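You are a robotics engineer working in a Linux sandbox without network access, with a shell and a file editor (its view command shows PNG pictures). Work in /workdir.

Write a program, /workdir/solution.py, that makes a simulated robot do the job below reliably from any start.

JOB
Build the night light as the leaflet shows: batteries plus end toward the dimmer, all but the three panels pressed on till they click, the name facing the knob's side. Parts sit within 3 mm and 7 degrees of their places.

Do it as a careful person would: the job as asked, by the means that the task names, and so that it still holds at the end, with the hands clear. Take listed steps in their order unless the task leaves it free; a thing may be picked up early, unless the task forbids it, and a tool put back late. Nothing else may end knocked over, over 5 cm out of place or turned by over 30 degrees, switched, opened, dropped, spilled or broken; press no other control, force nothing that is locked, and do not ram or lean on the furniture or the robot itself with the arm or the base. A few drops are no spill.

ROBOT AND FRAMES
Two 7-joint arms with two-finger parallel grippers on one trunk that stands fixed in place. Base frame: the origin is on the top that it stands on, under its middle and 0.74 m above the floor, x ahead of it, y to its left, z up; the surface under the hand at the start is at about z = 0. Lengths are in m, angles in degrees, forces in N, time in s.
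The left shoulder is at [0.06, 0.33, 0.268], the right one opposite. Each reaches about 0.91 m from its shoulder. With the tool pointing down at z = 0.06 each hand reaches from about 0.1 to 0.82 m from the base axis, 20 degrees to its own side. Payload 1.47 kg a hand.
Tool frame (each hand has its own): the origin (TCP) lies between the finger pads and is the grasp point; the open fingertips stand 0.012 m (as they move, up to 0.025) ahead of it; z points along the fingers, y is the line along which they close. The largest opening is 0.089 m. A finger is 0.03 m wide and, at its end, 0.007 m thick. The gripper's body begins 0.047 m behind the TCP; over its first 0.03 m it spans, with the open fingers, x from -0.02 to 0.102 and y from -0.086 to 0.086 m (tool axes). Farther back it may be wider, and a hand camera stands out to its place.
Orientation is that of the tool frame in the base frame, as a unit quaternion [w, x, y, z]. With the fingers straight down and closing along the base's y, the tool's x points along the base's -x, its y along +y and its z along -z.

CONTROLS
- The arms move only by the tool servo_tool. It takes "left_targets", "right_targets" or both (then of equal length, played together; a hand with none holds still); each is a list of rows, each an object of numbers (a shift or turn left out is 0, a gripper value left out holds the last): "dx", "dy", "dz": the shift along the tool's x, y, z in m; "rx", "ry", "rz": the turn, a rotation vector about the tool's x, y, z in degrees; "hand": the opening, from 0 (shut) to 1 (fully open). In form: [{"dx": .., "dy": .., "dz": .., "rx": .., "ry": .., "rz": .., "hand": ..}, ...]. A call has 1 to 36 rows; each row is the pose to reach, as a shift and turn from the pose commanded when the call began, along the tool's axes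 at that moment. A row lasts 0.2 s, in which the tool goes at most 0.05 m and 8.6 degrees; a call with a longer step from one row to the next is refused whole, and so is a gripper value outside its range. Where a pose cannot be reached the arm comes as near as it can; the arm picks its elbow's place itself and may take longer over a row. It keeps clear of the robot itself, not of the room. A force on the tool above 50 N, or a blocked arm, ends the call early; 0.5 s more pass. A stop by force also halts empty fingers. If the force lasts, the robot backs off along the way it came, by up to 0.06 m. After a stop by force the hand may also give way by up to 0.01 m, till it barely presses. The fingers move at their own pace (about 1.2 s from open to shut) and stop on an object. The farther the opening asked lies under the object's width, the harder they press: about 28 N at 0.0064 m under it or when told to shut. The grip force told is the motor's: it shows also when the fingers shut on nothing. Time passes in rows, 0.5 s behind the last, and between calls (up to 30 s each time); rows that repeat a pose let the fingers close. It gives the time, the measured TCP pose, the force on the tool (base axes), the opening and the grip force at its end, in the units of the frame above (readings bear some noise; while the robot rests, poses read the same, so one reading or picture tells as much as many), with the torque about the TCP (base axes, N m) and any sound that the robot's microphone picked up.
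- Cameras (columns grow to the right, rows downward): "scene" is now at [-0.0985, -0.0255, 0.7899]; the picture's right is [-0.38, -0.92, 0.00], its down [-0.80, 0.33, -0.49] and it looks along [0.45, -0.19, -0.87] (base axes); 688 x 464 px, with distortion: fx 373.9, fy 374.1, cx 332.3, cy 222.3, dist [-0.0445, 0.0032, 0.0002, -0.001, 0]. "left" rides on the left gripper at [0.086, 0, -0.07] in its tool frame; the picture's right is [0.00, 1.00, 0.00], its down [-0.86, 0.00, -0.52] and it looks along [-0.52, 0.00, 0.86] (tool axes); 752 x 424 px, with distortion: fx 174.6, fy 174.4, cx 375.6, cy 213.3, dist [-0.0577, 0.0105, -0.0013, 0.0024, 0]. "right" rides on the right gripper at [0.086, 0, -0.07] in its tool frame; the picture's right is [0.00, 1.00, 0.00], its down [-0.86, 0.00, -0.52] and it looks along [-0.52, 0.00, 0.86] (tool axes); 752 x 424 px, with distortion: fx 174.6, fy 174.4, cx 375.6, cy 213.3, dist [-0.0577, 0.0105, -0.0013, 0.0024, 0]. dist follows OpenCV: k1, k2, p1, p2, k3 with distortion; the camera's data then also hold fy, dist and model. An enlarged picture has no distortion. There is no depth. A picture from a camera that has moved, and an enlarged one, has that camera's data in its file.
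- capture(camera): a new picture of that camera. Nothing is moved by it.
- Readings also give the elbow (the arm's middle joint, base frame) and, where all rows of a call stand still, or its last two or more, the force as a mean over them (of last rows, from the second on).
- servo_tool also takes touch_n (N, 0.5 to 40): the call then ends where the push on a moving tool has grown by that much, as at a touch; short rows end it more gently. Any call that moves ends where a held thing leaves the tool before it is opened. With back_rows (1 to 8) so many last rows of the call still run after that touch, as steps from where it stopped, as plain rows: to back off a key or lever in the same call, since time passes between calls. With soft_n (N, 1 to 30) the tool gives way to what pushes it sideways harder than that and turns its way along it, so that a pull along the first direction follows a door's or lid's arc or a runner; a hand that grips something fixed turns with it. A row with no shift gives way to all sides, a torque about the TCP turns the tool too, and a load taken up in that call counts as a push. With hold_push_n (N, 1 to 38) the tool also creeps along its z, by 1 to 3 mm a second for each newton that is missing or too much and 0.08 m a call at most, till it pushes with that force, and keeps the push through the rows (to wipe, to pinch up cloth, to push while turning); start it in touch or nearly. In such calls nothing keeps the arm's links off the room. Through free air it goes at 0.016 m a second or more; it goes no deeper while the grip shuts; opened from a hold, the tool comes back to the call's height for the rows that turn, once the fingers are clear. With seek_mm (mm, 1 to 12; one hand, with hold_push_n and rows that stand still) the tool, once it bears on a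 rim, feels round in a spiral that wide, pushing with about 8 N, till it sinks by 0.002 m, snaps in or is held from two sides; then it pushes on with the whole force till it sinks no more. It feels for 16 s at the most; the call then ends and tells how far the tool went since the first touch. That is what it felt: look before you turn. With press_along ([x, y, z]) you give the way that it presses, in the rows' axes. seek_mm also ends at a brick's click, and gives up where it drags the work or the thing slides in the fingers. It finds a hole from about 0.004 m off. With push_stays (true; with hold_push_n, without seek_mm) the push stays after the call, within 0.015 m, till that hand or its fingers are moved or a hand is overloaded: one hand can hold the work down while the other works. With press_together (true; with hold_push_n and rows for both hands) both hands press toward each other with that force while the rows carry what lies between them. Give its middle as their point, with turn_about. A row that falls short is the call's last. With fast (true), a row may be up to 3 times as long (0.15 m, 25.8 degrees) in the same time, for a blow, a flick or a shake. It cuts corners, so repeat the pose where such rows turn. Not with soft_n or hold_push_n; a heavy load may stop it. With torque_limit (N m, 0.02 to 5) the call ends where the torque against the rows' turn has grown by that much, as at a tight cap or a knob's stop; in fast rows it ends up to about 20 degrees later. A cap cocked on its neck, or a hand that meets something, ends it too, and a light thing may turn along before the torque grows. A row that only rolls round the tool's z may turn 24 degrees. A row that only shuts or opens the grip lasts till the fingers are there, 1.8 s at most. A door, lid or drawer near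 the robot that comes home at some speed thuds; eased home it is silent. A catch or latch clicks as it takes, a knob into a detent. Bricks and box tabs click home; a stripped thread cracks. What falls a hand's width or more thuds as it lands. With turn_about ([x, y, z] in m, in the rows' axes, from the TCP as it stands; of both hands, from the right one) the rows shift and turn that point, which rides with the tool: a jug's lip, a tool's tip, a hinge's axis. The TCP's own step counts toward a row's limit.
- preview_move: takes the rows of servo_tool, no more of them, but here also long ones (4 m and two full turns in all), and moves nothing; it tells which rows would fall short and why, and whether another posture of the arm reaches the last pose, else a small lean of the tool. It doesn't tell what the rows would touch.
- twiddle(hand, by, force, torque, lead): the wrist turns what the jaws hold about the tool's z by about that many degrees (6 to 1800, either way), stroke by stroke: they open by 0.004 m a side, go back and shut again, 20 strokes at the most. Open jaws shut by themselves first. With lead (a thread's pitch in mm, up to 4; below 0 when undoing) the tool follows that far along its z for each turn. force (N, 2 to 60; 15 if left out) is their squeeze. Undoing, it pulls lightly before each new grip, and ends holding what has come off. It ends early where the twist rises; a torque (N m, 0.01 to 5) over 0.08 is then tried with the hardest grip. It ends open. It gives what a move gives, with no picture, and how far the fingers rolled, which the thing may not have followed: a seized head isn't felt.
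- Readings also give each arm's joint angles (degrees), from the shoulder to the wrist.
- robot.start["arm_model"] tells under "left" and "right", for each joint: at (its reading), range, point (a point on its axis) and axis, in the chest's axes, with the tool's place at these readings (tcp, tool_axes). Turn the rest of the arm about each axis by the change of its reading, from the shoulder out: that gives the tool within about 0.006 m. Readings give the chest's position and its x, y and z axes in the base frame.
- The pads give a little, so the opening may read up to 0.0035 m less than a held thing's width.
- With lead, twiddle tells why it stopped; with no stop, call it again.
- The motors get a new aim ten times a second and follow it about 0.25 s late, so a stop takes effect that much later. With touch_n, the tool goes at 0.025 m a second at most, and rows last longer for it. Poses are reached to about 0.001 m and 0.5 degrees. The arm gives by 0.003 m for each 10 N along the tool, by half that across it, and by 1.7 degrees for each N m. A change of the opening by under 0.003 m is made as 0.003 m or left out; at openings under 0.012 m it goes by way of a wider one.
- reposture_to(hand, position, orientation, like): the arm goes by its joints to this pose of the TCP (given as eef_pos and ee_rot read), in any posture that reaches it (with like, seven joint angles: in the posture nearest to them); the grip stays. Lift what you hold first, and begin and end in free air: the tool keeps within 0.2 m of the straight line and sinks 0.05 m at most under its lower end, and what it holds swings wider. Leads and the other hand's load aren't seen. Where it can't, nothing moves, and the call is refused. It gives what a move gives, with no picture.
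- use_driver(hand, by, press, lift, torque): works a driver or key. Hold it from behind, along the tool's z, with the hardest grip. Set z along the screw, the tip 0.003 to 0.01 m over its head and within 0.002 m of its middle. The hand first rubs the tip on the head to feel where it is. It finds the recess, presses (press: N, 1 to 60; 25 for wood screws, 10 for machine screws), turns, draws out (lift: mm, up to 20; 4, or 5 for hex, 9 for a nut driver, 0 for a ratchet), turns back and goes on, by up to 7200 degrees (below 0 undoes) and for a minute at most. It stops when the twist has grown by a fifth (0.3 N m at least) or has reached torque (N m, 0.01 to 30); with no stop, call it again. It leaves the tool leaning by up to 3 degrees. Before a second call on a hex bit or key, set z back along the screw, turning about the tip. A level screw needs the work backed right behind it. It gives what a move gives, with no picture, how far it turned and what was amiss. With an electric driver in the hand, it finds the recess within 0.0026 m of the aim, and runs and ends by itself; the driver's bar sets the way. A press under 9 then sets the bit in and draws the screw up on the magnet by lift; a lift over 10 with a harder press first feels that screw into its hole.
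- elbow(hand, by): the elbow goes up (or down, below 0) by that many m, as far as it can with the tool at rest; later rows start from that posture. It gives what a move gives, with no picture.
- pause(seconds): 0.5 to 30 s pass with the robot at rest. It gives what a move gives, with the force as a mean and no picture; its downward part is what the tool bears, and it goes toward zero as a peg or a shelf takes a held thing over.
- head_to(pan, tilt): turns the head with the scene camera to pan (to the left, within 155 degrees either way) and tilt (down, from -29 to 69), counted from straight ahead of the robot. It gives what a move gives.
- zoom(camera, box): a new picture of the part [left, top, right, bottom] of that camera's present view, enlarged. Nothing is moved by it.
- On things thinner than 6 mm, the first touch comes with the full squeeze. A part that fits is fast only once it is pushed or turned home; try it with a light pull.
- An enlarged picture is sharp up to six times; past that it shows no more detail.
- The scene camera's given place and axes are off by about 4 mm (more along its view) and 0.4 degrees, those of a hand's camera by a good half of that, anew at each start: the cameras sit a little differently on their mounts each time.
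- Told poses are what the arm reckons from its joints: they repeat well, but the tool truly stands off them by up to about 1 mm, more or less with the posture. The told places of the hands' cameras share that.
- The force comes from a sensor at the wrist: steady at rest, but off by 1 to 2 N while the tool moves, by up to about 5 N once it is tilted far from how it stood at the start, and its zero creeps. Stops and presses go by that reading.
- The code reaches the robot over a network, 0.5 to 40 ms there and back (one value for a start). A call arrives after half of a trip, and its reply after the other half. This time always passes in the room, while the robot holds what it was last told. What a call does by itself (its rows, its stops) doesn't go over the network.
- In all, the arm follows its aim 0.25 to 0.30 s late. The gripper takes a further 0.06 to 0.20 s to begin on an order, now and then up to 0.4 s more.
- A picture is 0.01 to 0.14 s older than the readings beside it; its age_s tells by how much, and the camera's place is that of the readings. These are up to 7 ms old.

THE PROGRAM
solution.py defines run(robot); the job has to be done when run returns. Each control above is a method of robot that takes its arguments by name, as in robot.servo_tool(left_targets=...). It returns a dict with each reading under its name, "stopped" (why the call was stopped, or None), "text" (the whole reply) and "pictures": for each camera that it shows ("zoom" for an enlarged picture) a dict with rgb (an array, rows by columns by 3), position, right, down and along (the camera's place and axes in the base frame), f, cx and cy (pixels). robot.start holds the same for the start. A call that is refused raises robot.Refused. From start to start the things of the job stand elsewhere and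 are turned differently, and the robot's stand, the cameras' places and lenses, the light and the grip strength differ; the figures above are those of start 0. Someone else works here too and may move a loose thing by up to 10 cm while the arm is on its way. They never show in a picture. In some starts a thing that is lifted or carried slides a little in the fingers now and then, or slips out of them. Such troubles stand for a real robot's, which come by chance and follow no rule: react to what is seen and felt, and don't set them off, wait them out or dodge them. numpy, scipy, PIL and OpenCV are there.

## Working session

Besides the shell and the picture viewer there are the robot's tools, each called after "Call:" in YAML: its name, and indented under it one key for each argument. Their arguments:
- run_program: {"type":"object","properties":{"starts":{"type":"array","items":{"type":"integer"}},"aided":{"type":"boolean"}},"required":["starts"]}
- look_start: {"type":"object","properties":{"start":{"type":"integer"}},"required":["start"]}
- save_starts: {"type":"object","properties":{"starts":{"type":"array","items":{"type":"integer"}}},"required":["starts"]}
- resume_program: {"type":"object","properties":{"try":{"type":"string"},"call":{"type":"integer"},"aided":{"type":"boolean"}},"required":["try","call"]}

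Start 0 reads:
time: 0.0
left_eef_pos: [0.3906, -0.0289, 0.3323]
left_ee_rot: [0.0, 0.001, 1.0, 0.0]
left_ft_force: [0.0, 0.0, 0.0]
left_moment: [0.0, 0.0, 0.0]
left_opening: 0.0888
left_grip_force: 0.0
left_joint angles: [43.0, 1.8, 4.5, 97.7, -0.2, 80.5, -132.6]
left_elbow: [0.102, 0.2848, 0.5588]
right_eef_pos: [0.4042, -0.523, 0.3042]
right_ee_rot: [0.0, 0.0, 1.0, 0.0]
right_ft_force: [0.0, 0.0, 0.0]
right_moment: [0.0, 0.0, 0.0]
right_opening: 0.0888
right_grip_force: 0.0
right_joint angles: [-68.7, -20.3, 33.5, 121.0, 11.4, 76.4, 140.5]
right_elbow: [0.0649, -0.2631, 0.5579]
chest position: [0.0, 0.0001, 0.2679]
chest axes: [[1.0, 0.0, 0.0], [0.0, 1.0, 0.0], [0.0, 0.0, 1.0]]
head pan, tilt: [-22.6, 60.5]
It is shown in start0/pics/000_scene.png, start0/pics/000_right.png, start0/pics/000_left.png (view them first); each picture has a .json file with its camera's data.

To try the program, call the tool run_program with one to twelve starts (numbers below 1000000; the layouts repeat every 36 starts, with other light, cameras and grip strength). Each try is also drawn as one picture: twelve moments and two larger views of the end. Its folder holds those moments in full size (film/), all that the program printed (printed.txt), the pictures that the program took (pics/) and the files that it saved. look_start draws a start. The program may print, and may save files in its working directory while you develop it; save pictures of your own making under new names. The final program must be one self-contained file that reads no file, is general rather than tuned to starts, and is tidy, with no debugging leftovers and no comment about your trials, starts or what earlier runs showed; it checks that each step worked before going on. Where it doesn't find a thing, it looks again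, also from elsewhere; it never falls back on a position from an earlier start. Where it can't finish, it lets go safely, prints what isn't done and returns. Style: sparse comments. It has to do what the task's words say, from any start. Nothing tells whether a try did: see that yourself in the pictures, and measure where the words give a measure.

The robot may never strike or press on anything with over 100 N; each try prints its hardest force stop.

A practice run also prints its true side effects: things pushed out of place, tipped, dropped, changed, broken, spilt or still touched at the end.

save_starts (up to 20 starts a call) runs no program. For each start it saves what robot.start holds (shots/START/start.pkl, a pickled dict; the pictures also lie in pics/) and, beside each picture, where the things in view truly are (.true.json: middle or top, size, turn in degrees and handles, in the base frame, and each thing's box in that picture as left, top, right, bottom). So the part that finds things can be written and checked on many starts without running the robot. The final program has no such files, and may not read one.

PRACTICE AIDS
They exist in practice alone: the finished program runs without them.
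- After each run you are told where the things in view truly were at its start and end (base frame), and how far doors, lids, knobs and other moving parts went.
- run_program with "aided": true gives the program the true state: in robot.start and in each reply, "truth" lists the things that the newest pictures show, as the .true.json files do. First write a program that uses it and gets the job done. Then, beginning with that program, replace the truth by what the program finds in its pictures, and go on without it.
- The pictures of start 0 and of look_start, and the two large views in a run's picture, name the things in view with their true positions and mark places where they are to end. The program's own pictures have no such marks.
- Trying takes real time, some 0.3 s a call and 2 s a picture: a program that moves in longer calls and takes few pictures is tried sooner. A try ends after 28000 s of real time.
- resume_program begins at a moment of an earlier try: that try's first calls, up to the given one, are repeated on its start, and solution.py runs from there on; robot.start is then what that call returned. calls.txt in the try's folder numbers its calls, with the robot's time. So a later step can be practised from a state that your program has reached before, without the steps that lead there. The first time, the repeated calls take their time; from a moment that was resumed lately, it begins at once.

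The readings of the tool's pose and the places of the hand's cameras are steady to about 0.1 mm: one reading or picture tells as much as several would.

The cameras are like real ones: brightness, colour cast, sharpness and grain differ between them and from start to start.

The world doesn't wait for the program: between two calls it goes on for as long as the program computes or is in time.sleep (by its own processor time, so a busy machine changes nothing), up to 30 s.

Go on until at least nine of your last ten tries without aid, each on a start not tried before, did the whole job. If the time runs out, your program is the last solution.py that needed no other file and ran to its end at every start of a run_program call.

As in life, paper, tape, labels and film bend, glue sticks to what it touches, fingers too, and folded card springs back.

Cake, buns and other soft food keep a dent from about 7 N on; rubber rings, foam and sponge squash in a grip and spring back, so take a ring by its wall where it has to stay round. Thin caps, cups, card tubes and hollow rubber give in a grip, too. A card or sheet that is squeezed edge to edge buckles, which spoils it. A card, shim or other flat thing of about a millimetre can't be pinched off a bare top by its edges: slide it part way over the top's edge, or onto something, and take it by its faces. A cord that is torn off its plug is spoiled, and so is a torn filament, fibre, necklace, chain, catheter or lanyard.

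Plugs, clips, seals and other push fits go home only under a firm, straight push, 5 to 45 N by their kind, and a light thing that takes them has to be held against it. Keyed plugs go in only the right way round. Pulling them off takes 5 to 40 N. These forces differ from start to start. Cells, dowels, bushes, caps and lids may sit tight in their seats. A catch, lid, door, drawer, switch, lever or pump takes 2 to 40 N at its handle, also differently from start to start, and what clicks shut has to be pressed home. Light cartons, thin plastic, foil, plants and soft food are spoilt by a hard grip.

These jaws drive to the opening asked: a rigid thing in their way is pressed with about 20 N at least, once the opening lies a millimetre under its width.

```bash
cd /workdir; ls -laR . | head -60; cat start0/pics/*.json; nproc; free -g; python3 -c "import cv2, scipy, numpy; print(cv2.__version__, scipy.__version__, numpy.__version__)"
```

```text
.:
total 16
drwxr-xr-x  4 agent agent 4096 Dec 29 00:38 .
drwxr-xr-x 22 root  root  4096 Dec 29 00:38 ..
drwxr-xr-x  2 agent agent 4096 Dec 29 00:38 pics
drwxr-xr-x  3 agent agent 4096 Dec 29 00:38 start0

./pics:
total 8
drwxr-xr-x 2 agent agent 4096 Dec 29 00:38 .
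drwxr-xr-x 4 agent agent 4096 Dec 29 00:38 ..

./start0:
total 12
drwxr-xr-x 3 agent agent 4096 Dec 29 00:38 .
drwxr-xr-x 4 agent agent 4096 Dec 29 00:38 ..
drwxr-xr-x 2 agent agent 4096 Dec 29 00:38 pics

./start0/pics:
total 1220
drwxr-xr-x 2 agent agent   4096 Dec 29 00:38 .
drwxr-xr-x 3 agent agent   4096 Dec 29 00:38 ..
-rw-r--r-- 1 agent agent    274 Jan  1  1970 000_left.json
-rw-r--r-- 1 agent agent 372890 Jan  1  1970 000_left.png
-rw-r--r-- 1 agent agent    272 Jan  1  1970 000_right.json
-rw-r--r-- 1 agent agent 409657 Jan  1  1970 000_right.png
-rw-r--r-- 1 agent agent    276 Jan  1  1970 000_scene.json
-rw-r--r-- 1 agent agent 437915 Jan  1  1970 000_scene.png
{"position": [0.3055, -0.0286, 0.4025], "right": [0.0006, 1.0, 0.0015], "down": [0.8556, -0.0014, 0.5178], "along": [0.5178, 0.0009, -0.8556], "f": 174.6, "cx": 375.6, "cy": 213.3, "fy": 174.4, "dist": [-0.0577, 0.0105, -0.0013, 0.0024, 0], "model": "radial", "age_s": 0.02}{"position": [0.3191, -0.5235, 0.3752], "right": [-0.0002, 1.0, 0.0014], "down": [0.856, -0.0006, 0.517], "along": [0.517, 0.0013, -0.856], "f": 174.6, "cx": 375.6, "cy": 213.3, "fy": 174.4, "dist": [-0.0577, 0.0105, -0.0013, 0.0024, 0], "model": "radial", "age_s": 0.049}{"position": [-0.0985, -0.0255, 0.7899], "right": [-0.3836, -0.9235, 0.0], "down": [-0.804, 0.334, -0.492], "along": [0.4544, -0.1887, -0.8706], "f": 373.9, "cx": 332.3, "cy": 222.3, "fy": 374.1, "dist": [-0.0445, 0.0032, 0.0002, -0.001, 0], "model": "radial", "age_s": 0.052}2
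               total        used        free      shared  buff/cache   available
Mem:               3           0           3           0           0           3
Swap:              0           0           0
4.12.0 1.16.1 2.3.5
```

View /workdir/start0/pics/000_scene.png

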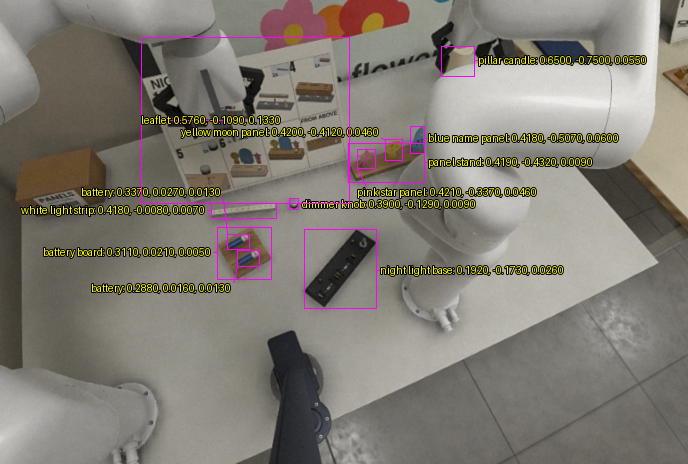

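View /workdir/start0/pics/000_right.png

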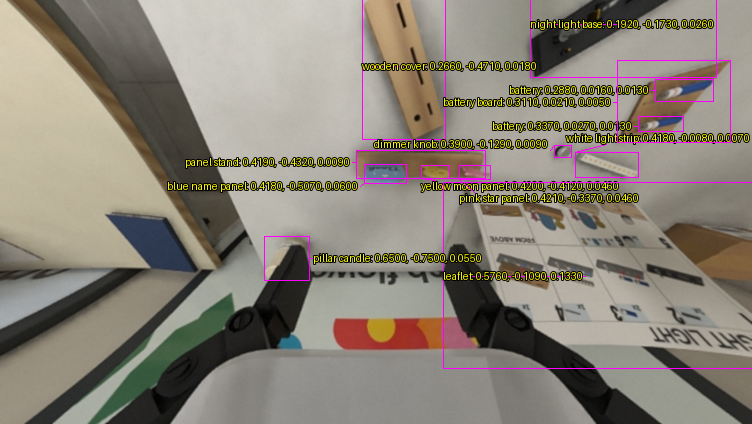

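View /workdir/start0/pics/000_left.png

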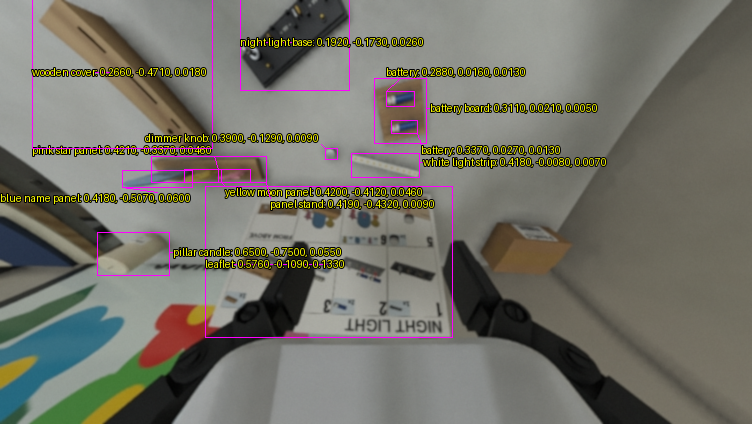

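Call:
save_starts:
  starts: [0,1,2,3,4,5,6,7,8,9,10,11,12,13,14,15,16,17,18,19]

```text
shots/0: start.pkl, pics/000_scene.true.json, pics/000_right.true.json, pics/000_left.true.json
shots/1: start.pkl, pics/000_scene.true.json, pics/000_right.true.json, pics/000_left.true.json
shots/2: start.pkl, pics/000_scene.true.json, pics/000_right.true.json, pics/000_left.true.json
shots/3: start.pkl, pics/000_scene.true.json, pics/000_right.true.json, pics/000_left.true.json
shots/4: start.pkl, pics/000_scene.true.json, pics/000_right.true.json, pics/000_left.true.json
shots/5: start.pkl, pics/000_scene.true.json, pics/000_right.true.json, pics/000_left.true.json
shots/6: start.pkl, pics/000_scene.true.json, pics/000_right.true.json, pics/000_left.true.json
shots/7: start.pkl, pics/000_scene.true.json, pics/000_right.true.json, pics/000_left.true.json
shots/8: start.pkl, pics/000_scene.true.json, pics/000_right.true.json, pics/000_left.true.json
shots/9: start.pkl, pics/000_scene.true.json, pics/000_right.true.json, pics/000_left.true.json
shots/10: start.pkl, pics/000_scene.true.json, pics/000_right.true.json, pics/000_left.true.json
shots/11: start.pkl, pics/000_scene.true.json, pics/000_right.true.json, pics/000_left.true.json
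shots/12: start.pkl, pics/000_scene.true.json, pics/000_right.true.json, pics/000_left.true.json
shots/13: start.pkl, pics/000_scene.true.json, pics/000_right.true.json, pics/000_left.true.json
shots/14: start.pkl, pics/000_scene.true.json, pics/000_right.true.json, pics/000_left.true.json
shots/15: start.pkl, pics/000_scene.true.json, pics/000_right.true.json, pics/000_left.true.json
shots/16: start.pkl, pics/000_scene.true.json, pics/000_right.true.json, pics/000_left.true.json
shots/17: start.pkl, pics/000_scene.true.json, pics/000_right.true.json, pics/000_left.true.json
shots/18: start.pkl, pics/000_scene.true.json, pics/000_right.true.json, pics/000_left.true.json
shots/19: start.pkl, pics/000_scene.true.json, pics/000_right.true.json, pics/000_left.true.json
```

Call:
look_start:
  start: 1

```text
time: 0.0
left_eef_pos: [0.3858, -0.0668, 0.3368]
left_ee_rot: [0.0, 0.0, 1.0, 0.0]
left_ft_force: [0.0, 0.0, 0.0]
left_moment: [0.0, 0.0, 0.0]
left_opening: 0.0889
left_grip_force: 0.0
left_joint angles: [45.0, 7.0, 6.1, 90.7, -0.8, 82.3, -128.9]
left_elbow: [0.1179, 0.264, 0.5521]
right_eef_pos: [0.3827, -0.4066, 0.3127]
right_ee_rot: [-0.001, -0.002, 1.0, 0.001]
right_ft_force: [0.0, 0.0, 0.0]
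right_moment: [0.0, 0.0, 0.0]
right_opening: 0.0889
right_grip_force: 0.1
right_joint angles: [-47.4, -32.8, 25.9, 129.5, 13.9, 80.9, 152.3]
right_elbow: [-0.0039, -0.2269, 0.5402]
chest position: [0.0, -0.0001, 0.268]
chest axes: [[1.0, 0.0, 0.0], [0.0, 1.0, 0.0], [0.0, 0.0, 1.0]]
head pan, tilt: [-43.5, 62.0]
pictures: runs/002_start1/pics/000_scene.png, runs/002_start1/pics/000_right.png, runs/002_start1/pics/000_left.png
```

```bash
cd /workdir; ls shots/0 shots/0/pics; cat shots/0/pics/000_scene.true.json; echo; cat shots/0/pics/000_right.true.json; python3 -c "
import pickle
s=pickle.load(open('shots/0/start.pkl','rb'))
for k,v in s.items():
    if k=='pictures':
        for c,p in v.items(): print(c,{a:(b if a!='rgb' else b.shape) for a,b in p.items()})
    else: print(k,':',v)
"
```

```text
shots/0:
pics
start.pkl

shots/0/pics:
000_left.json
000_left.png
000_left.true.json
000_right.json
000_right.png
000_right.true.json
000_scene.json
000_scene.png
000_scene.true.json
{"time_s": 0.0, "things": [{"name": "night light base", "centre": [0.192, -0.173, 0.026], "size": [0.196, 0.058, 0.052], "yaw": -60.0, "tilt": 0, "foot_top_z": [0.0, 0.052], "box": [304, 229, 376, 308]}, {"name": "yellow moon panel", "centre": [0.42, -0.412, 0.046], "size": [0.046, 0.004, 0.082], "yaw": -91.0, "tilt": 0, "foot_top_z": [0.005, 0.087], "box": [385, 139, 402, 160]}, {"name": "blue name panel", "centre": [0.418, -0.507, 0.06], "size": [0.072, 0.004, 0.11], "yaw": -91.0, "tilt": 0, "foot_top_z": [0.005, 0.115], "box": [410, 126, 424, 153]}, {"name": "pink star panel", "centre": [0.421, -0.337, 0.046], "size": [0.048, 0.004, 0.081], "yaw": -91.0, "tilt": 0, "foot_top_z": [0.005, 0.086], "box": [357, 149, 375, 168]}, {"name": "battery", "centre": [0.288, 0.016, 0.013], "size": [0.049,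 0.014, 0.015], "yaw": -78.0, "tilt": 9, "foot_top_z": [0.005, 0.021], "box": [237, 250, 259, 266]}, {"name": "battery", "centre": [0.337, 0.027, 0.013], "size": [0.049, 0.014, 0.015], "yaw": -78.0, "tilt": 9, "foot_top_z": [0.005, 0.021], "box": [227, 234, 249, 249]}, {"name": "white light strip", "centre": [0.418, -0.008, 0.007], "size": [0.156, 0.014, 0.014], "yaw": 75.0, "tilt": 0, "foot_top_z": [0.0, 0.014], "box": [211, 203, 276, 218]}, {"name": "wooden cover", "centre": [0.266, -0.471, 0.018], "size": [0.196, 0.058, 0.036], "yaw": 26.0, "tilt": 0, "foot_top_z": [0.0, 0.036]}, {"name": "dimmer knob", "centre": [0.39, -0.129, 0.009], "size": [0.022, 0.022, 0.017], "yaw": 76.0, "tilt": 0, "foot_top_z": [0.0, 0.017], "box": [289, 198, 298, 209]}, {"name": "panel stand", "centre": [0.419, -0.432, 0.009], "size": [0.26, 0.05, 0.017], "yaw": -91.0, "tilt": 0, "foot_top_z": [0.0, 0.017], "box": [348, 143, 424, 182]}, {"name": "leaflet", "centre": [0.576, -0.109, 0.133], "size": [0.42, 0.193, 0.265], "yaw": -93.0, "tilt": 0, "foot_top_z": [0.0, 0.265], "box": [141, 37, 349, 203]}, {"name": "battery board", "centre": [0.311, 0.021, 0.005], "size": [0.09, 0.1, 0.009], "yaw": -78.0, "tilt": 0, "foot_top_z": [0.0, 0.009], "box": [217, 227, 271, 279]}, {"name": "pillar candle", "centre": [0.65, -0.75, 0.055], "size": [0.068, 0.068, 0.11], "yaw": -83.0, "tilt": 0, "foot_top_z": [0.0, 0.11], "box": [441, 46, 474, 76]}]}
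{"time_s": 0.0, "things": [{"name": "night light base", "centre": [0.192, -0.173, 0.026], "size": [0.196, 0.058, 0.052], "yaw": -60.0, "tilt": 0, "foot_top_z": [0.0, 0.052], "box": [530, -31, 716, 77]}, {"name": "yellow moon panel", "centre": [0.42, -0.412, 0.046], "size": [0.046, 0.004, 0.082], "yaw": -91.0, "tilt": 0, "foot_top_z": [0.005, 0.087], "box": [421, 165, 449, 178]}, {"name": "blue name panel", "centre": [0.418, -0.507, 0.06], "size": [0.072, 0.004, 0.11], "yaw": -91.0, "tilt": 0, "foot_top_z": [0.005, 0.115], "box": [364, 164, 406, 183]}, {"name": "pink star panel", "centre": [0.421, -0.337, 0.046], "size": [0.048, 0.004, 0.081], "yaw": -91.0, "tilt": 0, "foot_top_z": [0.005, 0.086], "box": [459, 165, 490, 179]}, {"name": "battery", "centre": [0.288, 0.016, 0.013], "size": [0.049, 0.014, 0.015], "yaw": -78.0, "tilt": 9, "foot_top_z": [0.005, 0.021], "box": [655, 79, 713, 101]}, {"name": "battery", "centre": [0.337, 0.027, 0.013], "size": [0.049, 0.014, 0.015], "yaw": -78.0, "tilt": 9, "foot_top_z": [0.005, 0.021], "box": [638, 116, 683, 131]}, {"name": "white light strip", "centre": [0.418, -0.008, 0.007], "size": [0.156, 0.014, 0.014], "yaw": 75.0, "tilt": 0, "foot_top_z": [0.0, 0.014], "box": [575, 152, 638, 177]}, {"name": "wooden cover", "centre": [0.266, -0.471, 0.018], "size": [0.196, 0.058, 0.036], "yaw": 26.0, "tilt": 0, "foot_top_z": [0.0, 0.036], "box": [362, -10, 445, 139]}, {"name": "dimmer knob", "centre": [0.39, -0.129, 0.009], "size": [0.022, 0.022, 0.017], "yaw": 76.0, "tilt": 0, "foot_top_z": [0.0, 0.017], "box": [554, 145, 571, 157]}, {"name": "panel stand", "centre": [0.419, -0.432, 0.009], "size": [0.26, 0.05, 0.017], "yaw": -91.0, "tilt": 0, "foot_top_z": [0.0, 0.017], "box": [356, 150, 485, 178]}, {"name": "leaflet", "centre": [0.576, -0.109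, 0.133], "size": [0.42, 0.193, 0.265], "yaw": -93.0, "tilt": 0, "foot_top_z": [0.0, 0.265], "box": [443, 182, 824, 368]}, {"name": "battery board", "centre": [0.311, 0.021, 0.005], "size": [0.09, 0.1, 0.009], "yaw": -78.0, "tilt": 0, "foot_top_z": [0.0, 0.009], "box": [617, 60, 730, 142]}, {"name": "pillar candle", "centre": [0.65, -0.75, 0.055], "size": [0.068, 0.068, 0.11], "yaw": -83.0, "tilt": 0, "foot_top_z": [0.0, 0.11], "box": [264, 236, 309, 280]}]}stopped : None
text : time: 0.0
left_eef_pos: [0.3906, -0.0289, 0.3323]
left_ee_rot: [0.0, 0.001, 1.0, 0.0]
left_ft_force: [0.0, 0.0, 0.0]
left_moment: [0.0, 0.0, 0.0]
left_opening: 0.0888
left_grip_force: 0.0
left_joint angles: [43.0, 1.8, 4.5, 97.7, -0.2, 80.5, -132.6]
left_elbow: [0.102, 0.2848, 0.5588]
right_eef_pos: [0.4042, -0.523, 0.3042]
right_ee_rot: [0.0, 0.0, 1.0, 0.0]
right_ft_force: [0.0, 0.0, 0.0]
right_moment: [0.0, 0.0, 0.0]
right_opening: 0.0888
right_grip_force: 0.0
right_joint angles: [-68.7, -20.3, 33.5, 121.0, 11.4, 76.4, 140.5]
right_elbow: [0.0649, -0.2631, 0.5579]
chest position: [0.0, 0.0001, 0.2679]
chest axes: [[1.0, 0.0, 0.0], [0.0, 1.0, 0.0], [0.0, 0.0, 1.0]]
head pan, tilt: [-22.6, 60.5]
time : 0.0
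left_eef_pos : [0.3906, -0.0289, 0.3323]
left_ee_rot : [0.0, 0.001, 1.0, 0.0]
left_ft_force : [0.0, 0.0, 0.0]
left_moment : [0.0, 0.0, 0.0]
left_opening : 0.0888
left_grip_force : 0.0
left_joint angles : [43.0, 1.8, 4.5, 97.7, -0.2, 80.5, -132.6]
left_elbow : [0.102, 0.2848, 0.5588]
right_eef_pos : [0.4042, -0.523, 0.3042]
right_ee_rot : [0.0, 0.0, 1.0, 0.0]
right_ft_force : [0.0, 0.0, 0.0]
right_moment : [0.0, 0.0, 0.0]
right_opening : 0.0888
right_grip_force : 0.0
right_joint angles : [-68.7, -20.3, 33.5, 121.0, 11.4, 76.4, 140.5]
right_elbow : [0.0649, -0.2631, 0.5579]
chest position : [0.0, 0.0001, 0.2679]
chest axes : [[1.0, 0.0, 0.0], [0.0, 1.0, 0.0], [0.0, 0.0, 1.0]]
head pan, tilt : [-22.6, 60.5]
scene {'position': array([-0.0985, -0.0255,  0.7899]), 'right': array([-0.3836, -0.9235,  0.    ]), 'down': array([-0.804,  0.334, -0.492]), 'along': array([ 0.4544, -0.1887, -0.8706]), 'f': 373.9, 'cx': 332.3, 'cy': 222.3, 'fy': 374.1, 'dist': array([-0.0445,  0.0032,  0.0002, -0.001 ,  0.    ]), 'model': 'radial', 'age_s': 0.052, 'rgb': (464, 688, 3)}
right {'position': array([ 0.3191, -0.5235,  0.3752]), 'right': array([-2.0e-04,  1.0e+00,  1.4e-03]), 'down': array([ 8.56e-01, -6.00e-04,  5.17e-01]), 'along': array([ 0.517 ,  0.0013, -0.856 ]), 'f': 174.6, 'cx': 375.6, 'cy': 213.3, 'fy': 174.4, 'dist': array([-0.0577,  0.0105, -0.0013,  0.0024,  0.    ]), 'model': 'radial', 'age_s': 0.049, 'rgb': (424, 752, 3)}
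left {'position': array([ 0.3055, -0.0286,  0.4025]), 'right': array([6.0e-04, 1.0e+00, 1.5e-03]), 'down': array([ 0.8556, -0.0014,  0.5178]), 'along': array([ 0.5178,  0.0009, -0.8556]), 'f': 174.6, 'cx': 375.6, 'cy': 213.3, 'fy': 174.4, 'dist': array([-0.0577,  0.0105, -0.0013,  0.0024,  0.    ]), 'model': 'radial', 'age_s': 0.02, 'rgb': (424, 752, 3)}
arm_model : {'left': {'at': [43.02, 1.78, 4.45, 97.73, -0.21, 80.49, -132.55], 'range': [[-175.0, 175.0], [-116.0, 118.0], [-175.0, 175.0], [-3.0, 181.0], [-175.0, 175.0], [-95.0, 178.0], [-175.0, 175.0]], 'point': [[0.06, 0.33, 0.0], [0.06, 0.33, 0.0], [0.0667, 0.3238, 0.2929], [0.1021, 0.2851, 0.2913], [0.3392, 0.0268, 0.3111], [0.3392, 0.0268, 0.3111], [0.3906, -0.0292, 0.2141]], 'axis': [[0.0, 0.0, -1.0], [0.6822, 0.7312, 0.0], [-0.0227, 0.0212, -0.9995], [0.7369, 0.676, -0.0024], [-0.6664, 0.727, 0.1652], [0.7373, 0.6756, 0.0011], [-0.0009, -0.0007, 1.0]], 'slides': [False, False, False, False, False, False, False], 'tcp': [0.3907, -0.0291, 0.0643], 'tool_axes': [[-1.0, 0.0009, -0.0009], [0.0009, 1.0, 0.0007], [0.0009, 0.0007, -1.0]]}, 'right': {'at': [-68.66, -20.26, 33.51, 121.0, 11.36, 76.39, 140.49], 'range': [[-175.0, 175.0], [-116.0, 118.0], [-175.0, 175.0], [-3.0, 181.0], [-175.0, 175.0], [-95.0, 178.0], [-175.0, 175.0]], 'point': [[0.06, -0.33, 0.0], [0.06, -0.33, 0.0], [0.0231, -0.2355, 0.2749], [0.065, -0.2632, 0.2901], [0.3453, -0.4746, 0.2832], [0.3453, -0.4746, 0.2832], [0.4039, -0.523, 0.1862]], 'axis': [[0.0, 0.0, 1.0], [0.9315, 0.3639, 0.0], [-0.126, 0.3226, 0.9381], [0.5882, 0.7858, -0.1912], [0.7497, -0.6184, -0.2357], [0.6364, 0.7713, 0.0002], [-0.0002, 0.0004, -1.0]], 'slides': [False, False, False, False, False, False, False], 'tcp': [0.4039, -0.5229, 0.0364], 'tool_axes': [[-1.0, 0.0002, 0.0002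], [0.0002, 1.0, 0.0004], [-0.0002, 0.0004, -1.0]]}}
```

View /workdir/runs/002_start1/pics/000_scene.png

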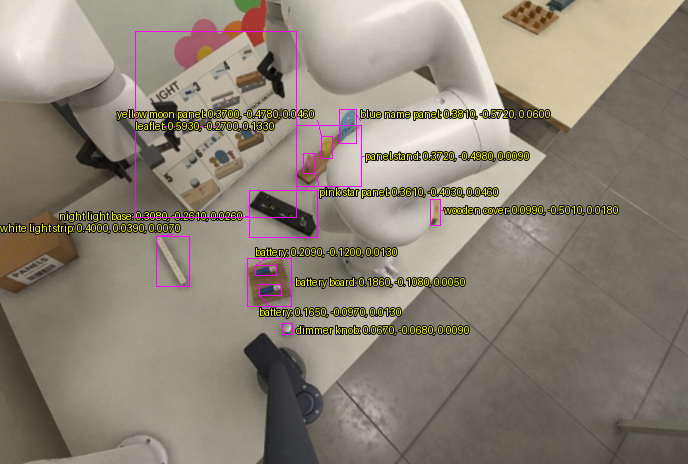

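Call:
save_starts:
  starts: [20,21,22,23,24,25,26,27,28,29,30,31,32,33,34,35]

```text
shots/20: start.pkl, pics/000_scene.true.json, pics/000_right.true.json, pics/000_left.true.json
shots/21: start.pkl, pics/000_scene.true.json, pics/000_right.true.json, pics/000_left.true.json
shots/22: start.pkl, pics/000_scene.true.json, pics/000_right.true.json, pics/000_left.true.json
shots/23: start.pkl, pics/000_scene.true.json, pics/000_right.true.json, pics/000_left.true.json
shots/24: start.pkl, pics/000_scene.true.json, pics/000_right.true.json, pics/000_left.true.json
shots/25: start.pkl, pics/000_scene.true.json, pics/000_right.true.json, pics/000_left.true.json
shots/26: start.pkl, pics/000_scene.true.json, pics/000_right.true.json, pics/000_left.true.json
shots/27: start.pkl, pics/000_scene.true.json, pics/000_right.true.json, pics/000_left.true.json
shots/28: start.pkl, pics/000_scene.true.json, pics/000_right.true.json, pics/000_left.true.json
shots/29: start.pkl, pics/000_scene.true.json, pics/000_right.true.json, pics/000_left.true.json
shots/30: start.pkl, pics/000_scene.true.json, pics/000_right.true.json, pics/000_left.true.json
shots/31: start.pkl, pics/000_scene.true.json, pics/000_right.true.json, pics/000_left.true.json
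shots/32: start.pkl, pics/000_scene.true.json, pics/000_right.true.json, pics/000_left.true.json
shots/33: start.pkl, pics/000_scene.true.json, pics/000_right.true.json, pics/000_left.true.json
shots/34: start.pkl, pics/000_scene.true.json, pics/000_right.true.json, pics/000_left.true.json
shots/35: start.pkl, pics/000_scene.true.json, pics/000_right.true.json, pics/000_left.true.json
```

```bash
cd /workdir; mkdir -p dev; cat > dev/lay.py <<'E'
import json,glob,pickle,numpy as np
def truth(s):
    d={}
    for c in ('scene','left','right'):
        for t in json.load(open(f'/workdir/shots/{s}/pics/000_{c}.true.json'))['things']:
            d[(t['name'],tuple(t['centre']))]=t
    return list(d.values())
if __name__=='__main__':
  for s in range(36):
    try: T=truth(s)
    except Exception as e: continue
    st=pickle.load(open(f'/workdir/shots/{s}/start.pkl','rb'))
    print('== start',s,st['left_eef_pos'],st['right_eef_pos'],st['head pan, tilt'])
    for t in sorted(T,key=lambda t:t['name']):
        if s<4 or t['name'] in('night light base',): print('   ',t['name'],t['centre'],t['size'],t['yaw'],t['tilt'],{k:v for k,v in t.items() if k not in('name','centre','size','yaw','tilt','box','foot_top_z')})
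E
python3 dev/lay.py
```

```text
== start 0 [0.3906, -0.0289, 0.3323] [0.4042, -0.523, 0.3042] [-22.6, 60.5]
    battery [0.288, 0.016, 0.013] [0.049, 0.014, 0.015] -78.0 9 {}
    battery [0.337, 0.027, 0.013] [0.049, 0.014, 0.015] -78.0 9 {}
    battery board [0.311, 0.021, 0.005] [0.09, 0.1, 0.009] -78.0 0 {}
    blue name panel [0.418, -0.507, 0.06] [0.072, 0.004, 0.11] -91.0 0 {}
    dimmer knob [0.39, -0.129, 0.009] [0.022, 0.022, 0.017] 76.0 0 {}
    leaflet [0.576, -0.109, 0.133] [0.42, 0.193, 0.265] -93.0 0 {}
    night light base [0.192, -0.173, 0.026] [0.196, 0.058, 0.052] -60.0 0 {}
    panel stand [0.419, -0.432, 0.009] [0.26, 0.05, 0.017] -91.0 0 {}
    pillar candle [0.65, -0.75, 0.055] [0.068, 0.068, 0.11] -83.0 0 {}
    pink star panel [0.421, -0.337, 0.046] [0.048, 0.004, 0.081] -91.0 0 {}
    white light strip [0.418, -0.008, 0.007] [0.156, 0.014, 0.014] 75.0 0 {}
    wooden cover [0.266, -0.471, 0.018] [0.196, 0.058, 0.036] 26.0 0 {}
    yellow moon panel [0.42, -0.412, 0.046] [0.046, 0.004, 0.082] -91.0 0 {}
== start 1 [0.3858, -0.0668, 0.3368] [0.3827, -0.4066, 0.3127] [-43.5, 62.0]
    battery [0.165, -0.097, 0.013] [0.049, 0.014, 0.015] -117.0 9 {}
    battery [0.209, -0.12, 0.013] [0.049, 0.014, 0.015] -117.0 9 {}
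    battery board [0.186, -0.108, 0.005] [0.09, 0.1, 0.009] -117.0 0 {}
    blue name panel [0.381, -0.572, 0.06] [0.072, 0.004, 0.11] -83.0 0 {}
    dimmer knob [0.067, -0.068, 0.009] [0.022, 0.022, 0.017] -136.0 0 {}
    leaflet [0.593, -0.27, 0.133] [0.42, 0.193, 0.265] -82.0 0 {}
    night light base [0.308, -0.261, 0.026] [0.196, 0.058, 0.052] -162.0 0 {}
    panel stand [0.372, -0.498, 0.009] [0.26, 0.05, 0.017] -83.0 0 {}
    pink star panel [0.361, -0.403, 0.046] [0.048, 0.004, 0.081] -83.0 0 {}
    white light strip [0.4, 0.039, 0.007] [0.156, 0.014, 0.014] 174.0 0 {}
    wooden cover [0.099, -0.501, 0.018] [0.196, 0.058, 0.036] -147.0 0 {}
    yellow moon panel [0.37, -0.478, 0.046] [0.046, 0.004, 0.082] -83.0 0 {}
== start 2 [0.4625, -0.0168, 0.3431] [0.3801, -0.3746, 0.3017] [-23.1, 65.6]
    battery [0.179, -0.001, 0.013] [0.049, 0.014, 0.015] -109.0 9 {}
    battery [0.226, -0.017, 0.013] [0.049, 0.014, 0.015] -109.0 9 {}
    battery board [0.202, -0.009, 0.005] [0.09, 0.1, 0.009] -109.0 0 {}
    blue name panel [0.344, -0.45, 0.06] [0.072, 0.004, 0.11] -106.0 0 {}
    dimmer knob [0.392, 0.114, 0.009] [0.022, 0.022, 0.017] -75.0 0 {}
    leaflet [0.629, -0.095, 0.133] [0.42, 0.193, 0.265] -92.0 0 {}
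    night light base [0.235, -0.246, 0.026] [0.196, 0.058, 0.052] 89.0 0 {}
    panel stand [0.365, -0.378, 0.009] [0.26, 0.05, 0.017] -106.0 0 {}
    pink star panel [0.391, -0.287, 0.046] [0.048, 0.004, 0.081] -106.0 0 {}
    white light strip [0.121, 0.097, 0.007] [0.156, 0.014, 0.014] 2.0 0 {}
    wooden cover [0.377, -0.104, 0.018] [0.196, 0.058, 0.036] -50.0 0 {}
    yellow moon panel [0.371, -0.359, 0.046] [0.046, 0.004, 0.082] -106.0 0 {}
== start 3 [0.3899, 0.0364, 0.2419] [0.4386, -0.4156, 0.2914] [-6.7, 62.1]
    battery [0.118, 0.037, 0.013] [0.049, 0.014, 0.015] -54.0 9 {}
    battery [0.159, 0.067, 0.013] [0.049, 0.014, 0.015] -54.0 9 {}
    battery board [0.138, 0.051, 0.005] [0.09, 0.1, 0.009] -54.0 0 {}
    blue name panel [0.56, -0.265, 0.06] [0.072, 0.004, 0.11] -43.0 0 {}
    dimmer knob [0.087, 0.132, 0.009] [0.022, 0.022, 0.017] 6.0 0 {}
    leaflet [0.482, 0.027, 0.133] [0.42, 0.193, 0.265] -47.0 0 {}
    night light base [0.295, -0.064, 0.026] [0.196, 0.058, 0.052] 166.0 0 {}
    panel stand [0.505, -0.213, 0.009] [0.26, 0.05, 0.017] -43.0 0 {}
    pink star panel [0.436, -0.148, 0.046] [0.048, 0.004, 0.081] -43.0 0 {}
    white light strip [0.146, -0.242, 0.007] [0.156, 0.014, 0.014] -86.0 0 {}
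    wooden cover [0.328, -0.31, 0.018] [0.196, 0.058, 0.036] 29.0 0 {}
    yellow moon panel [0.491, -0.199, 0.046] [0.046, 0.004, 0.082] -43.0 0 {}
== start 4 [0.3888, -0.0445, 0.2987] [0.4066, -0.5059, 0.298] [-21.8, 57.9]
    night light base [0.333, -0.176, 0.026] [0.196, 0.058, 0.052] 153.0 0 {}
== start 5 [0.4276, 0.1773, 0.2851] [0.4208, -0.1935, 0.2501] [-1.0, 64.6]
    night light base [0.348, 0.013, 0.026] [0.196, 0.058, 0.052] 145.0 0 {}
== start 6 [0.3901, -0.0325, 0.3088] [0.4059, -0.496, 0.2962] [-31.1, 57.9]
    night light base [0.393, -0.121, 0.026] [0.196, 0.058, 0.052] -82.0 0 {}
== start 7 [0.46, -0.0521, 0.2668] [0.4015, -0.4994, 0.2767] [-17.9, 63.8]
    night light base [0.229, -0.222, 0.026] [0.196, 0.058, 0.052] -69.0 0 {}
== start 8 [0.3847, 0.0736, 0.3125] [0.4942, -0.3359, 0.2453] [-18.4, 62.4]
    night light base [0.369, -0.09, 0.026] [0.196, 0.058, 0.052] 11.0 0 {}
== start 9 [0.4466, 0.1229, 0.2707] [0.387, -0.254, 0.3079] [-6.4, 64.9]
    night light base [0.253, -0.063, 0.026] [0.196, 0.058, 0.052] 12.0 0 {}
== start 10 [0.3887, -0.0444, 0.313] [0.3814, -0.538, 0.3256] [-44.8, 55.1]
    night light base [0.204, -0.263, 0.026] [0.196, 0.058, 0.052] -102.0 0 {}
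== start 11 [0.4618, -0.0236, 0.2896] [0.3749, -0.5197, 0.2945] [-28.0, 58.0]
    night light base [0.305, -0.246, 0.026] [0.196, 0.058, 0.052] -85.0 0 {}
== start 12 [0.461, 0.0431, 0.3468] [0.3661, -0.2826, 0.3241] [-16.4, 65.0]
    night light base [0.124, -0.172, 0.026] [0.196, 0.058, 0.052] -88.0 0 {}
== start 13 [0.4615, -0.0326, 0.3483] [0.4141, -0.4885, 0.2434] [-26.0, 62.3]
    night light base [0.237, -0.179, 0.026] [0.196, 0.058, 0.052] 143.0 0 {}
== start 14 [0.3381, 0.198, 0.349] [0.3858, -0.0643, 0.3215] [-1.0, 69.0]
    night light base [0.314, -0.037, 0.026] [0.196, 0.058, 0.052] -4.0 0 {}
== start 15 [0.4467, 0.1215, 0.2736] [0.3707, -0.2773, 0.3495] [-15.9, 61.2]
    night light base [0.329, -0.105, 0.026] [0.196, 0.058, 0.052] 179.0 0 {}
== start 16 [0.44, 0.1424, 0.2848] [0.4027, -0.227, 0.2629] [-21.9, 62.4]
    night light base [0.201, -0.081, 0.026] [0.196, 0.058, 0.052] 20.0 0 {}
== start 17 [0.4628, 0.0277, 0.3424] [0.6653, -0.3298, 0.2161] [-18.8, 60.8]
    night light base [0.241, -0.162, 0.026] [0.196, 0.058, 0.052] 139.0 0 {}
== start 18 [0.4546, 0.1957, 0.3009] [0.432, -0.1676, 0.2669] [-7.2, 70.3]
    night light base [0.28, -0.075, 0.026] [0.196, 0.058, 0.052] -8.0 0 {}
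== start 19 [0.4292, 0.476, 0.3137] [0.463, -0.0066, 0.2969] [10.5, 63.9]
    night light base [0.378, 0.093, 0.026] [0.196, 0.058, 0.052] -92.0 0 {}
== start 20 [0.5069, 0.0045, 0.2592] [0.4584, -0.4355, 0.2961] [-25.4, 59.7]
    night light base [0.411, -0.155, 0.026] [0.196, 0.058, 0.052] 125.0 0 {}
== start 21 [0.4628, -0.0133, 0.2962] [0.4364, -0.4692, 0.2733] [-13.9, 60.6]
    night light base [0.263, -0.172, 0.026] [0.196, 0.058, 0.052] -178.0 0 {}
== start 22 [0.3697, 0.13, 0.3364] [0.3922, -0.2451, 0.3168] [-17.3, 60.4]
    night light base [0.257, -0.136, 0.026] [0.196, 0.058, 0.052] 125.0 0 {}
== start 23 [0.5299, 0.031, 0.2493] [0.4576, -0.3806, 0.2515] [-12.9, 63.1]
    night light base [0.255, -0.207, 0.026] [0.196, 0.058, 0.052] 160.0 0 {}
== start 24 [0.4991, -0.0002, 0.3] [0.4828, -0.4489, 0.2468] [-23.2, 57.8]
    night light base [0.265, -0.146, 0.026] [0.196, 0.058, 0.052] 104.0 0 {}
== start 25 [0.3371, 0.4917, 0.3491] [0.4617, 0.0314, 0.2858] [14.7, 65.5]
    night light base [0.251, 0.092, 0.026] [0.196, 0.058, 0.052] -6.0 0 {}
== start 26 [0.3601, 0.2901, 0.3492] [0.5151, -0.0335, 0.3272] [4.1, 60.2]
    night light base [0.347, 0.063, 0.026] [0.196, 0.058, 0.052] 45.0 0 {}
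== start 27 [0.5068, 0.3236, 0.266] [0.4561, -0.081, 0.2745] [5.0, 63.3]
    night light base [0.247, -0.062, 0.026] [0.196, 0.058, 0.052] 77.0 0 {}
== start 28 [0.4628, 0.0096, 0.3382] [0.4438, -0.4417, 0.3166] [-21.8, 61.1]
    night light base [0.39, -0.152, 0.026] [0.196, 0.058, 0.052] -65.0 0 {}
== start 29 [0.3892, 0.0409, 0.285] [0.4892, -0.447, 0.2572] [-25.8, 60.3]
    night light base [0.32, -0.172, 0.026] [0.196, 0.058, 0.052] 169.0 0 {}
== start 30 [0.3527, 0.17, 0.3473] [0.3698, -0.1292, 0.3424] [-8.9, 63.4]
    night light base [0.399, 0.013, 0.026] [0.196, 0.058, 0.052] 86.0 0 {}
== start 31 [0.3877, 0.0566, 0.2979] [0.3944, -0.2419, 0.3321] [-18.3, 64.6]
    night light base [0.268, -0.123, 0.026] [0.196, 0.058, 0.052] -92.0 0 {}
== start 32 [0.368, 0.2809, 0.3384] [0.4598, -0.0561, 0.2642] [-2.8, 63.1]
    night light base [0.426, 0.262, 0.026] [0.196, 0.058, 0.052] -107.0 0 {}
== start 33 [0.38, 0.0956, 0.3151] [0.3632, -0.287, 0.3172] [-12.7, 66.3]
    night light base [0.21, -0.03, 0.026] [0.196, 0.058, 0.052] -90.0 0 {}
== start 34 [0.447, 0.2635, 0.3306] [0.437, -0.1539, 0.2495] [-10.0, 64.1]
    night light base [0.356, 0.032, 0.026] [0.196, 0.058, 0.052] -149.0 0 {}
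== start 35 [0.5207, 0.0336, 0.2941] [0.5498, -0.3296, 0.2161] [-15.8, 61.7]
    night light base [0.367, -0.098, 0.026] [0.196, 0.058, 0.052] -174.0 0 {}
```

```bash
cd /workdir; cat > dev/plotlay.py <<'E'
import sys; sys.path.insert(0,'/workdir/dev')
from lay import *
import cv2
S=400
col={'night light base':(40,40,40),'wooden cover':(60,120,200),'battery':(255,0,0),'battery board':(100,180,220),'white light strip':(0,170,0),'dimmer knob':(0,0,255),'panel stand':(30,90,140),'leaflet':(150,150,150),'pink star panel':(200,0,255),'yellow moon panel':(0,220,255),'blue name panel':(255,150,0)}
names=set()
for g in range(3):
  tiles=[]
  for s in range(g*12,g*12+12):
    W,H=520,400
    im=np.full((H,W,3),255,np.uint8)
    P=lambda x,y:(int(W/2-(y+0.08)*S*0.9),int(H-50-x*S*0.9))
    for y in(0.33,-0.33): cv2.circle(im,P(0.06,y),int(.065*S*.9),(0,0,0),1)
    cv2.circle(im,P(0,0),3,(0,0,0),-1)
    for t in truth(s):
        names.add(t['name'])
        a=np.radians(t['yaw']);u=np.array([np.cos(a),np.sin(a)]);v=np.array([-u[1],u[0]]);c=np.array(t['centre'][:2])
        pts=np.array([P(*(c+i*u*t['size'][0]/2+j*v*t['size'][1]/2)) for i,j in((1,1),(1,-1),(-1,-1),(-1,1))])
        cv2.polylines(im,[pts],True,col.get(t['name'],(255,0,255)),2 if t['name'] in col else 1)
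        if t['name'] in('night light base','wooden cover','white light strip','battery'):cv2.circle(im,P(*(c+u*t['size'][0]*.42)),2,(0,0,255),-1)
        if t['name'] not in col: cv2.putText(im,t['name'],P(*c),0,.35,(255,0,255))
    cv2.putText(im,str(s),(5,20),0,.7,(0,0,0),2); cv2.rectangle(im,(0,0),(W-1,H-1),(0,0,0),1)
    tiles.append(im)
  cv2.imwrite(f'/workdir/pics/lay{g}.png',np.vstack([np.hstack(tiles[i*4:i*4+4]) for i in range(3)]))
print(names)
from collections import defaultdict
D=defaultdict(list)
for s in range(36):
    for t in truth(s): D[t['name']].append(t)
for n,L in D.items():
    c=np.array([t['centre'] for t in L]); print(n,len(L),c.min(0),c.max(0),set(tuple(t['size']) for t in L),set(t['tilt'] for t in L))
E
python3 dev/plotlay.py
```

```text
{'leaflet', 'battery board', 'dimmer knob', 'battery', 'white light strip', 'pillar candle', 'pink star panel', 'night light base', 'wooden cover', 'panel stand', 'yellow moon panel', 'blue name panel', 'stock carton'}
night light base 36 [ 0.124 -0.263  0.026] [0.426 0.262 0.026] {(0.196, 0.058, 0.052)} {0}
yellow moon panel 36 [ 0.311 -0.493  0.046] [ 0.491 -0.084  0.046] {(0.046, 0.004, 0.082)} {0}
blue name panel 36 [ 0.28  -0.587  0.06 ] [ 0.565 -0.178  0.06 ] {(0.072, 0.004, 0.11)} {0}
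pink star panel 36 [ 0.33  -0.418  0.046] [ 0.465 -0.009  0.046] {(0.048, 0.004, 0.081)} {0}
battery 72 [ 0.078 -0.12   0.013] [0.39  0.341 0.013] {(0.049, 0.014, 0.015)} {9}
white light strip 36 [ 0.121 -0.263  0.007] [0.474 0.492 0.007] {(0.156, 0.014, 0.014)} {0}
wooden cover 36 [ 0.025 -0.501  0.018] [ 0.377 -0.047  0.018] {(0.196, 0.058, 0.036)} {0}
dimmer knob 36 [ 0.067 -0.248  0.009] [0.413 0.361 0.009] {(0.022, 0.022, 0.017)} {0}
panel stand 36 [ 0.305 -0.513  0.009] [ 0.505 -0.104  0.009] {(0.26, 0.05, 0.017)} {0}
leaflet 36 [ 0.425 -0.309  0.133] [0.642 0.138 0.133] {(0.42, 0.193, 0.265)} {0}
battery board 32 [ 0.102 -0.108  0.005] [0.364 0.326 0.005] {(0.09, 0.1, 0.009)} {0}
pillar candle 13 [ 0.55  -0.75   0.055] [ 0.919 -0.283  0.055] {(0.068, 0.068, 0.11)} {0}
stock carton 5 [0.55 0.39 0.04] [0.65 0.59 0.04] {(0.17, 0.12, 0.08)} {0}
```

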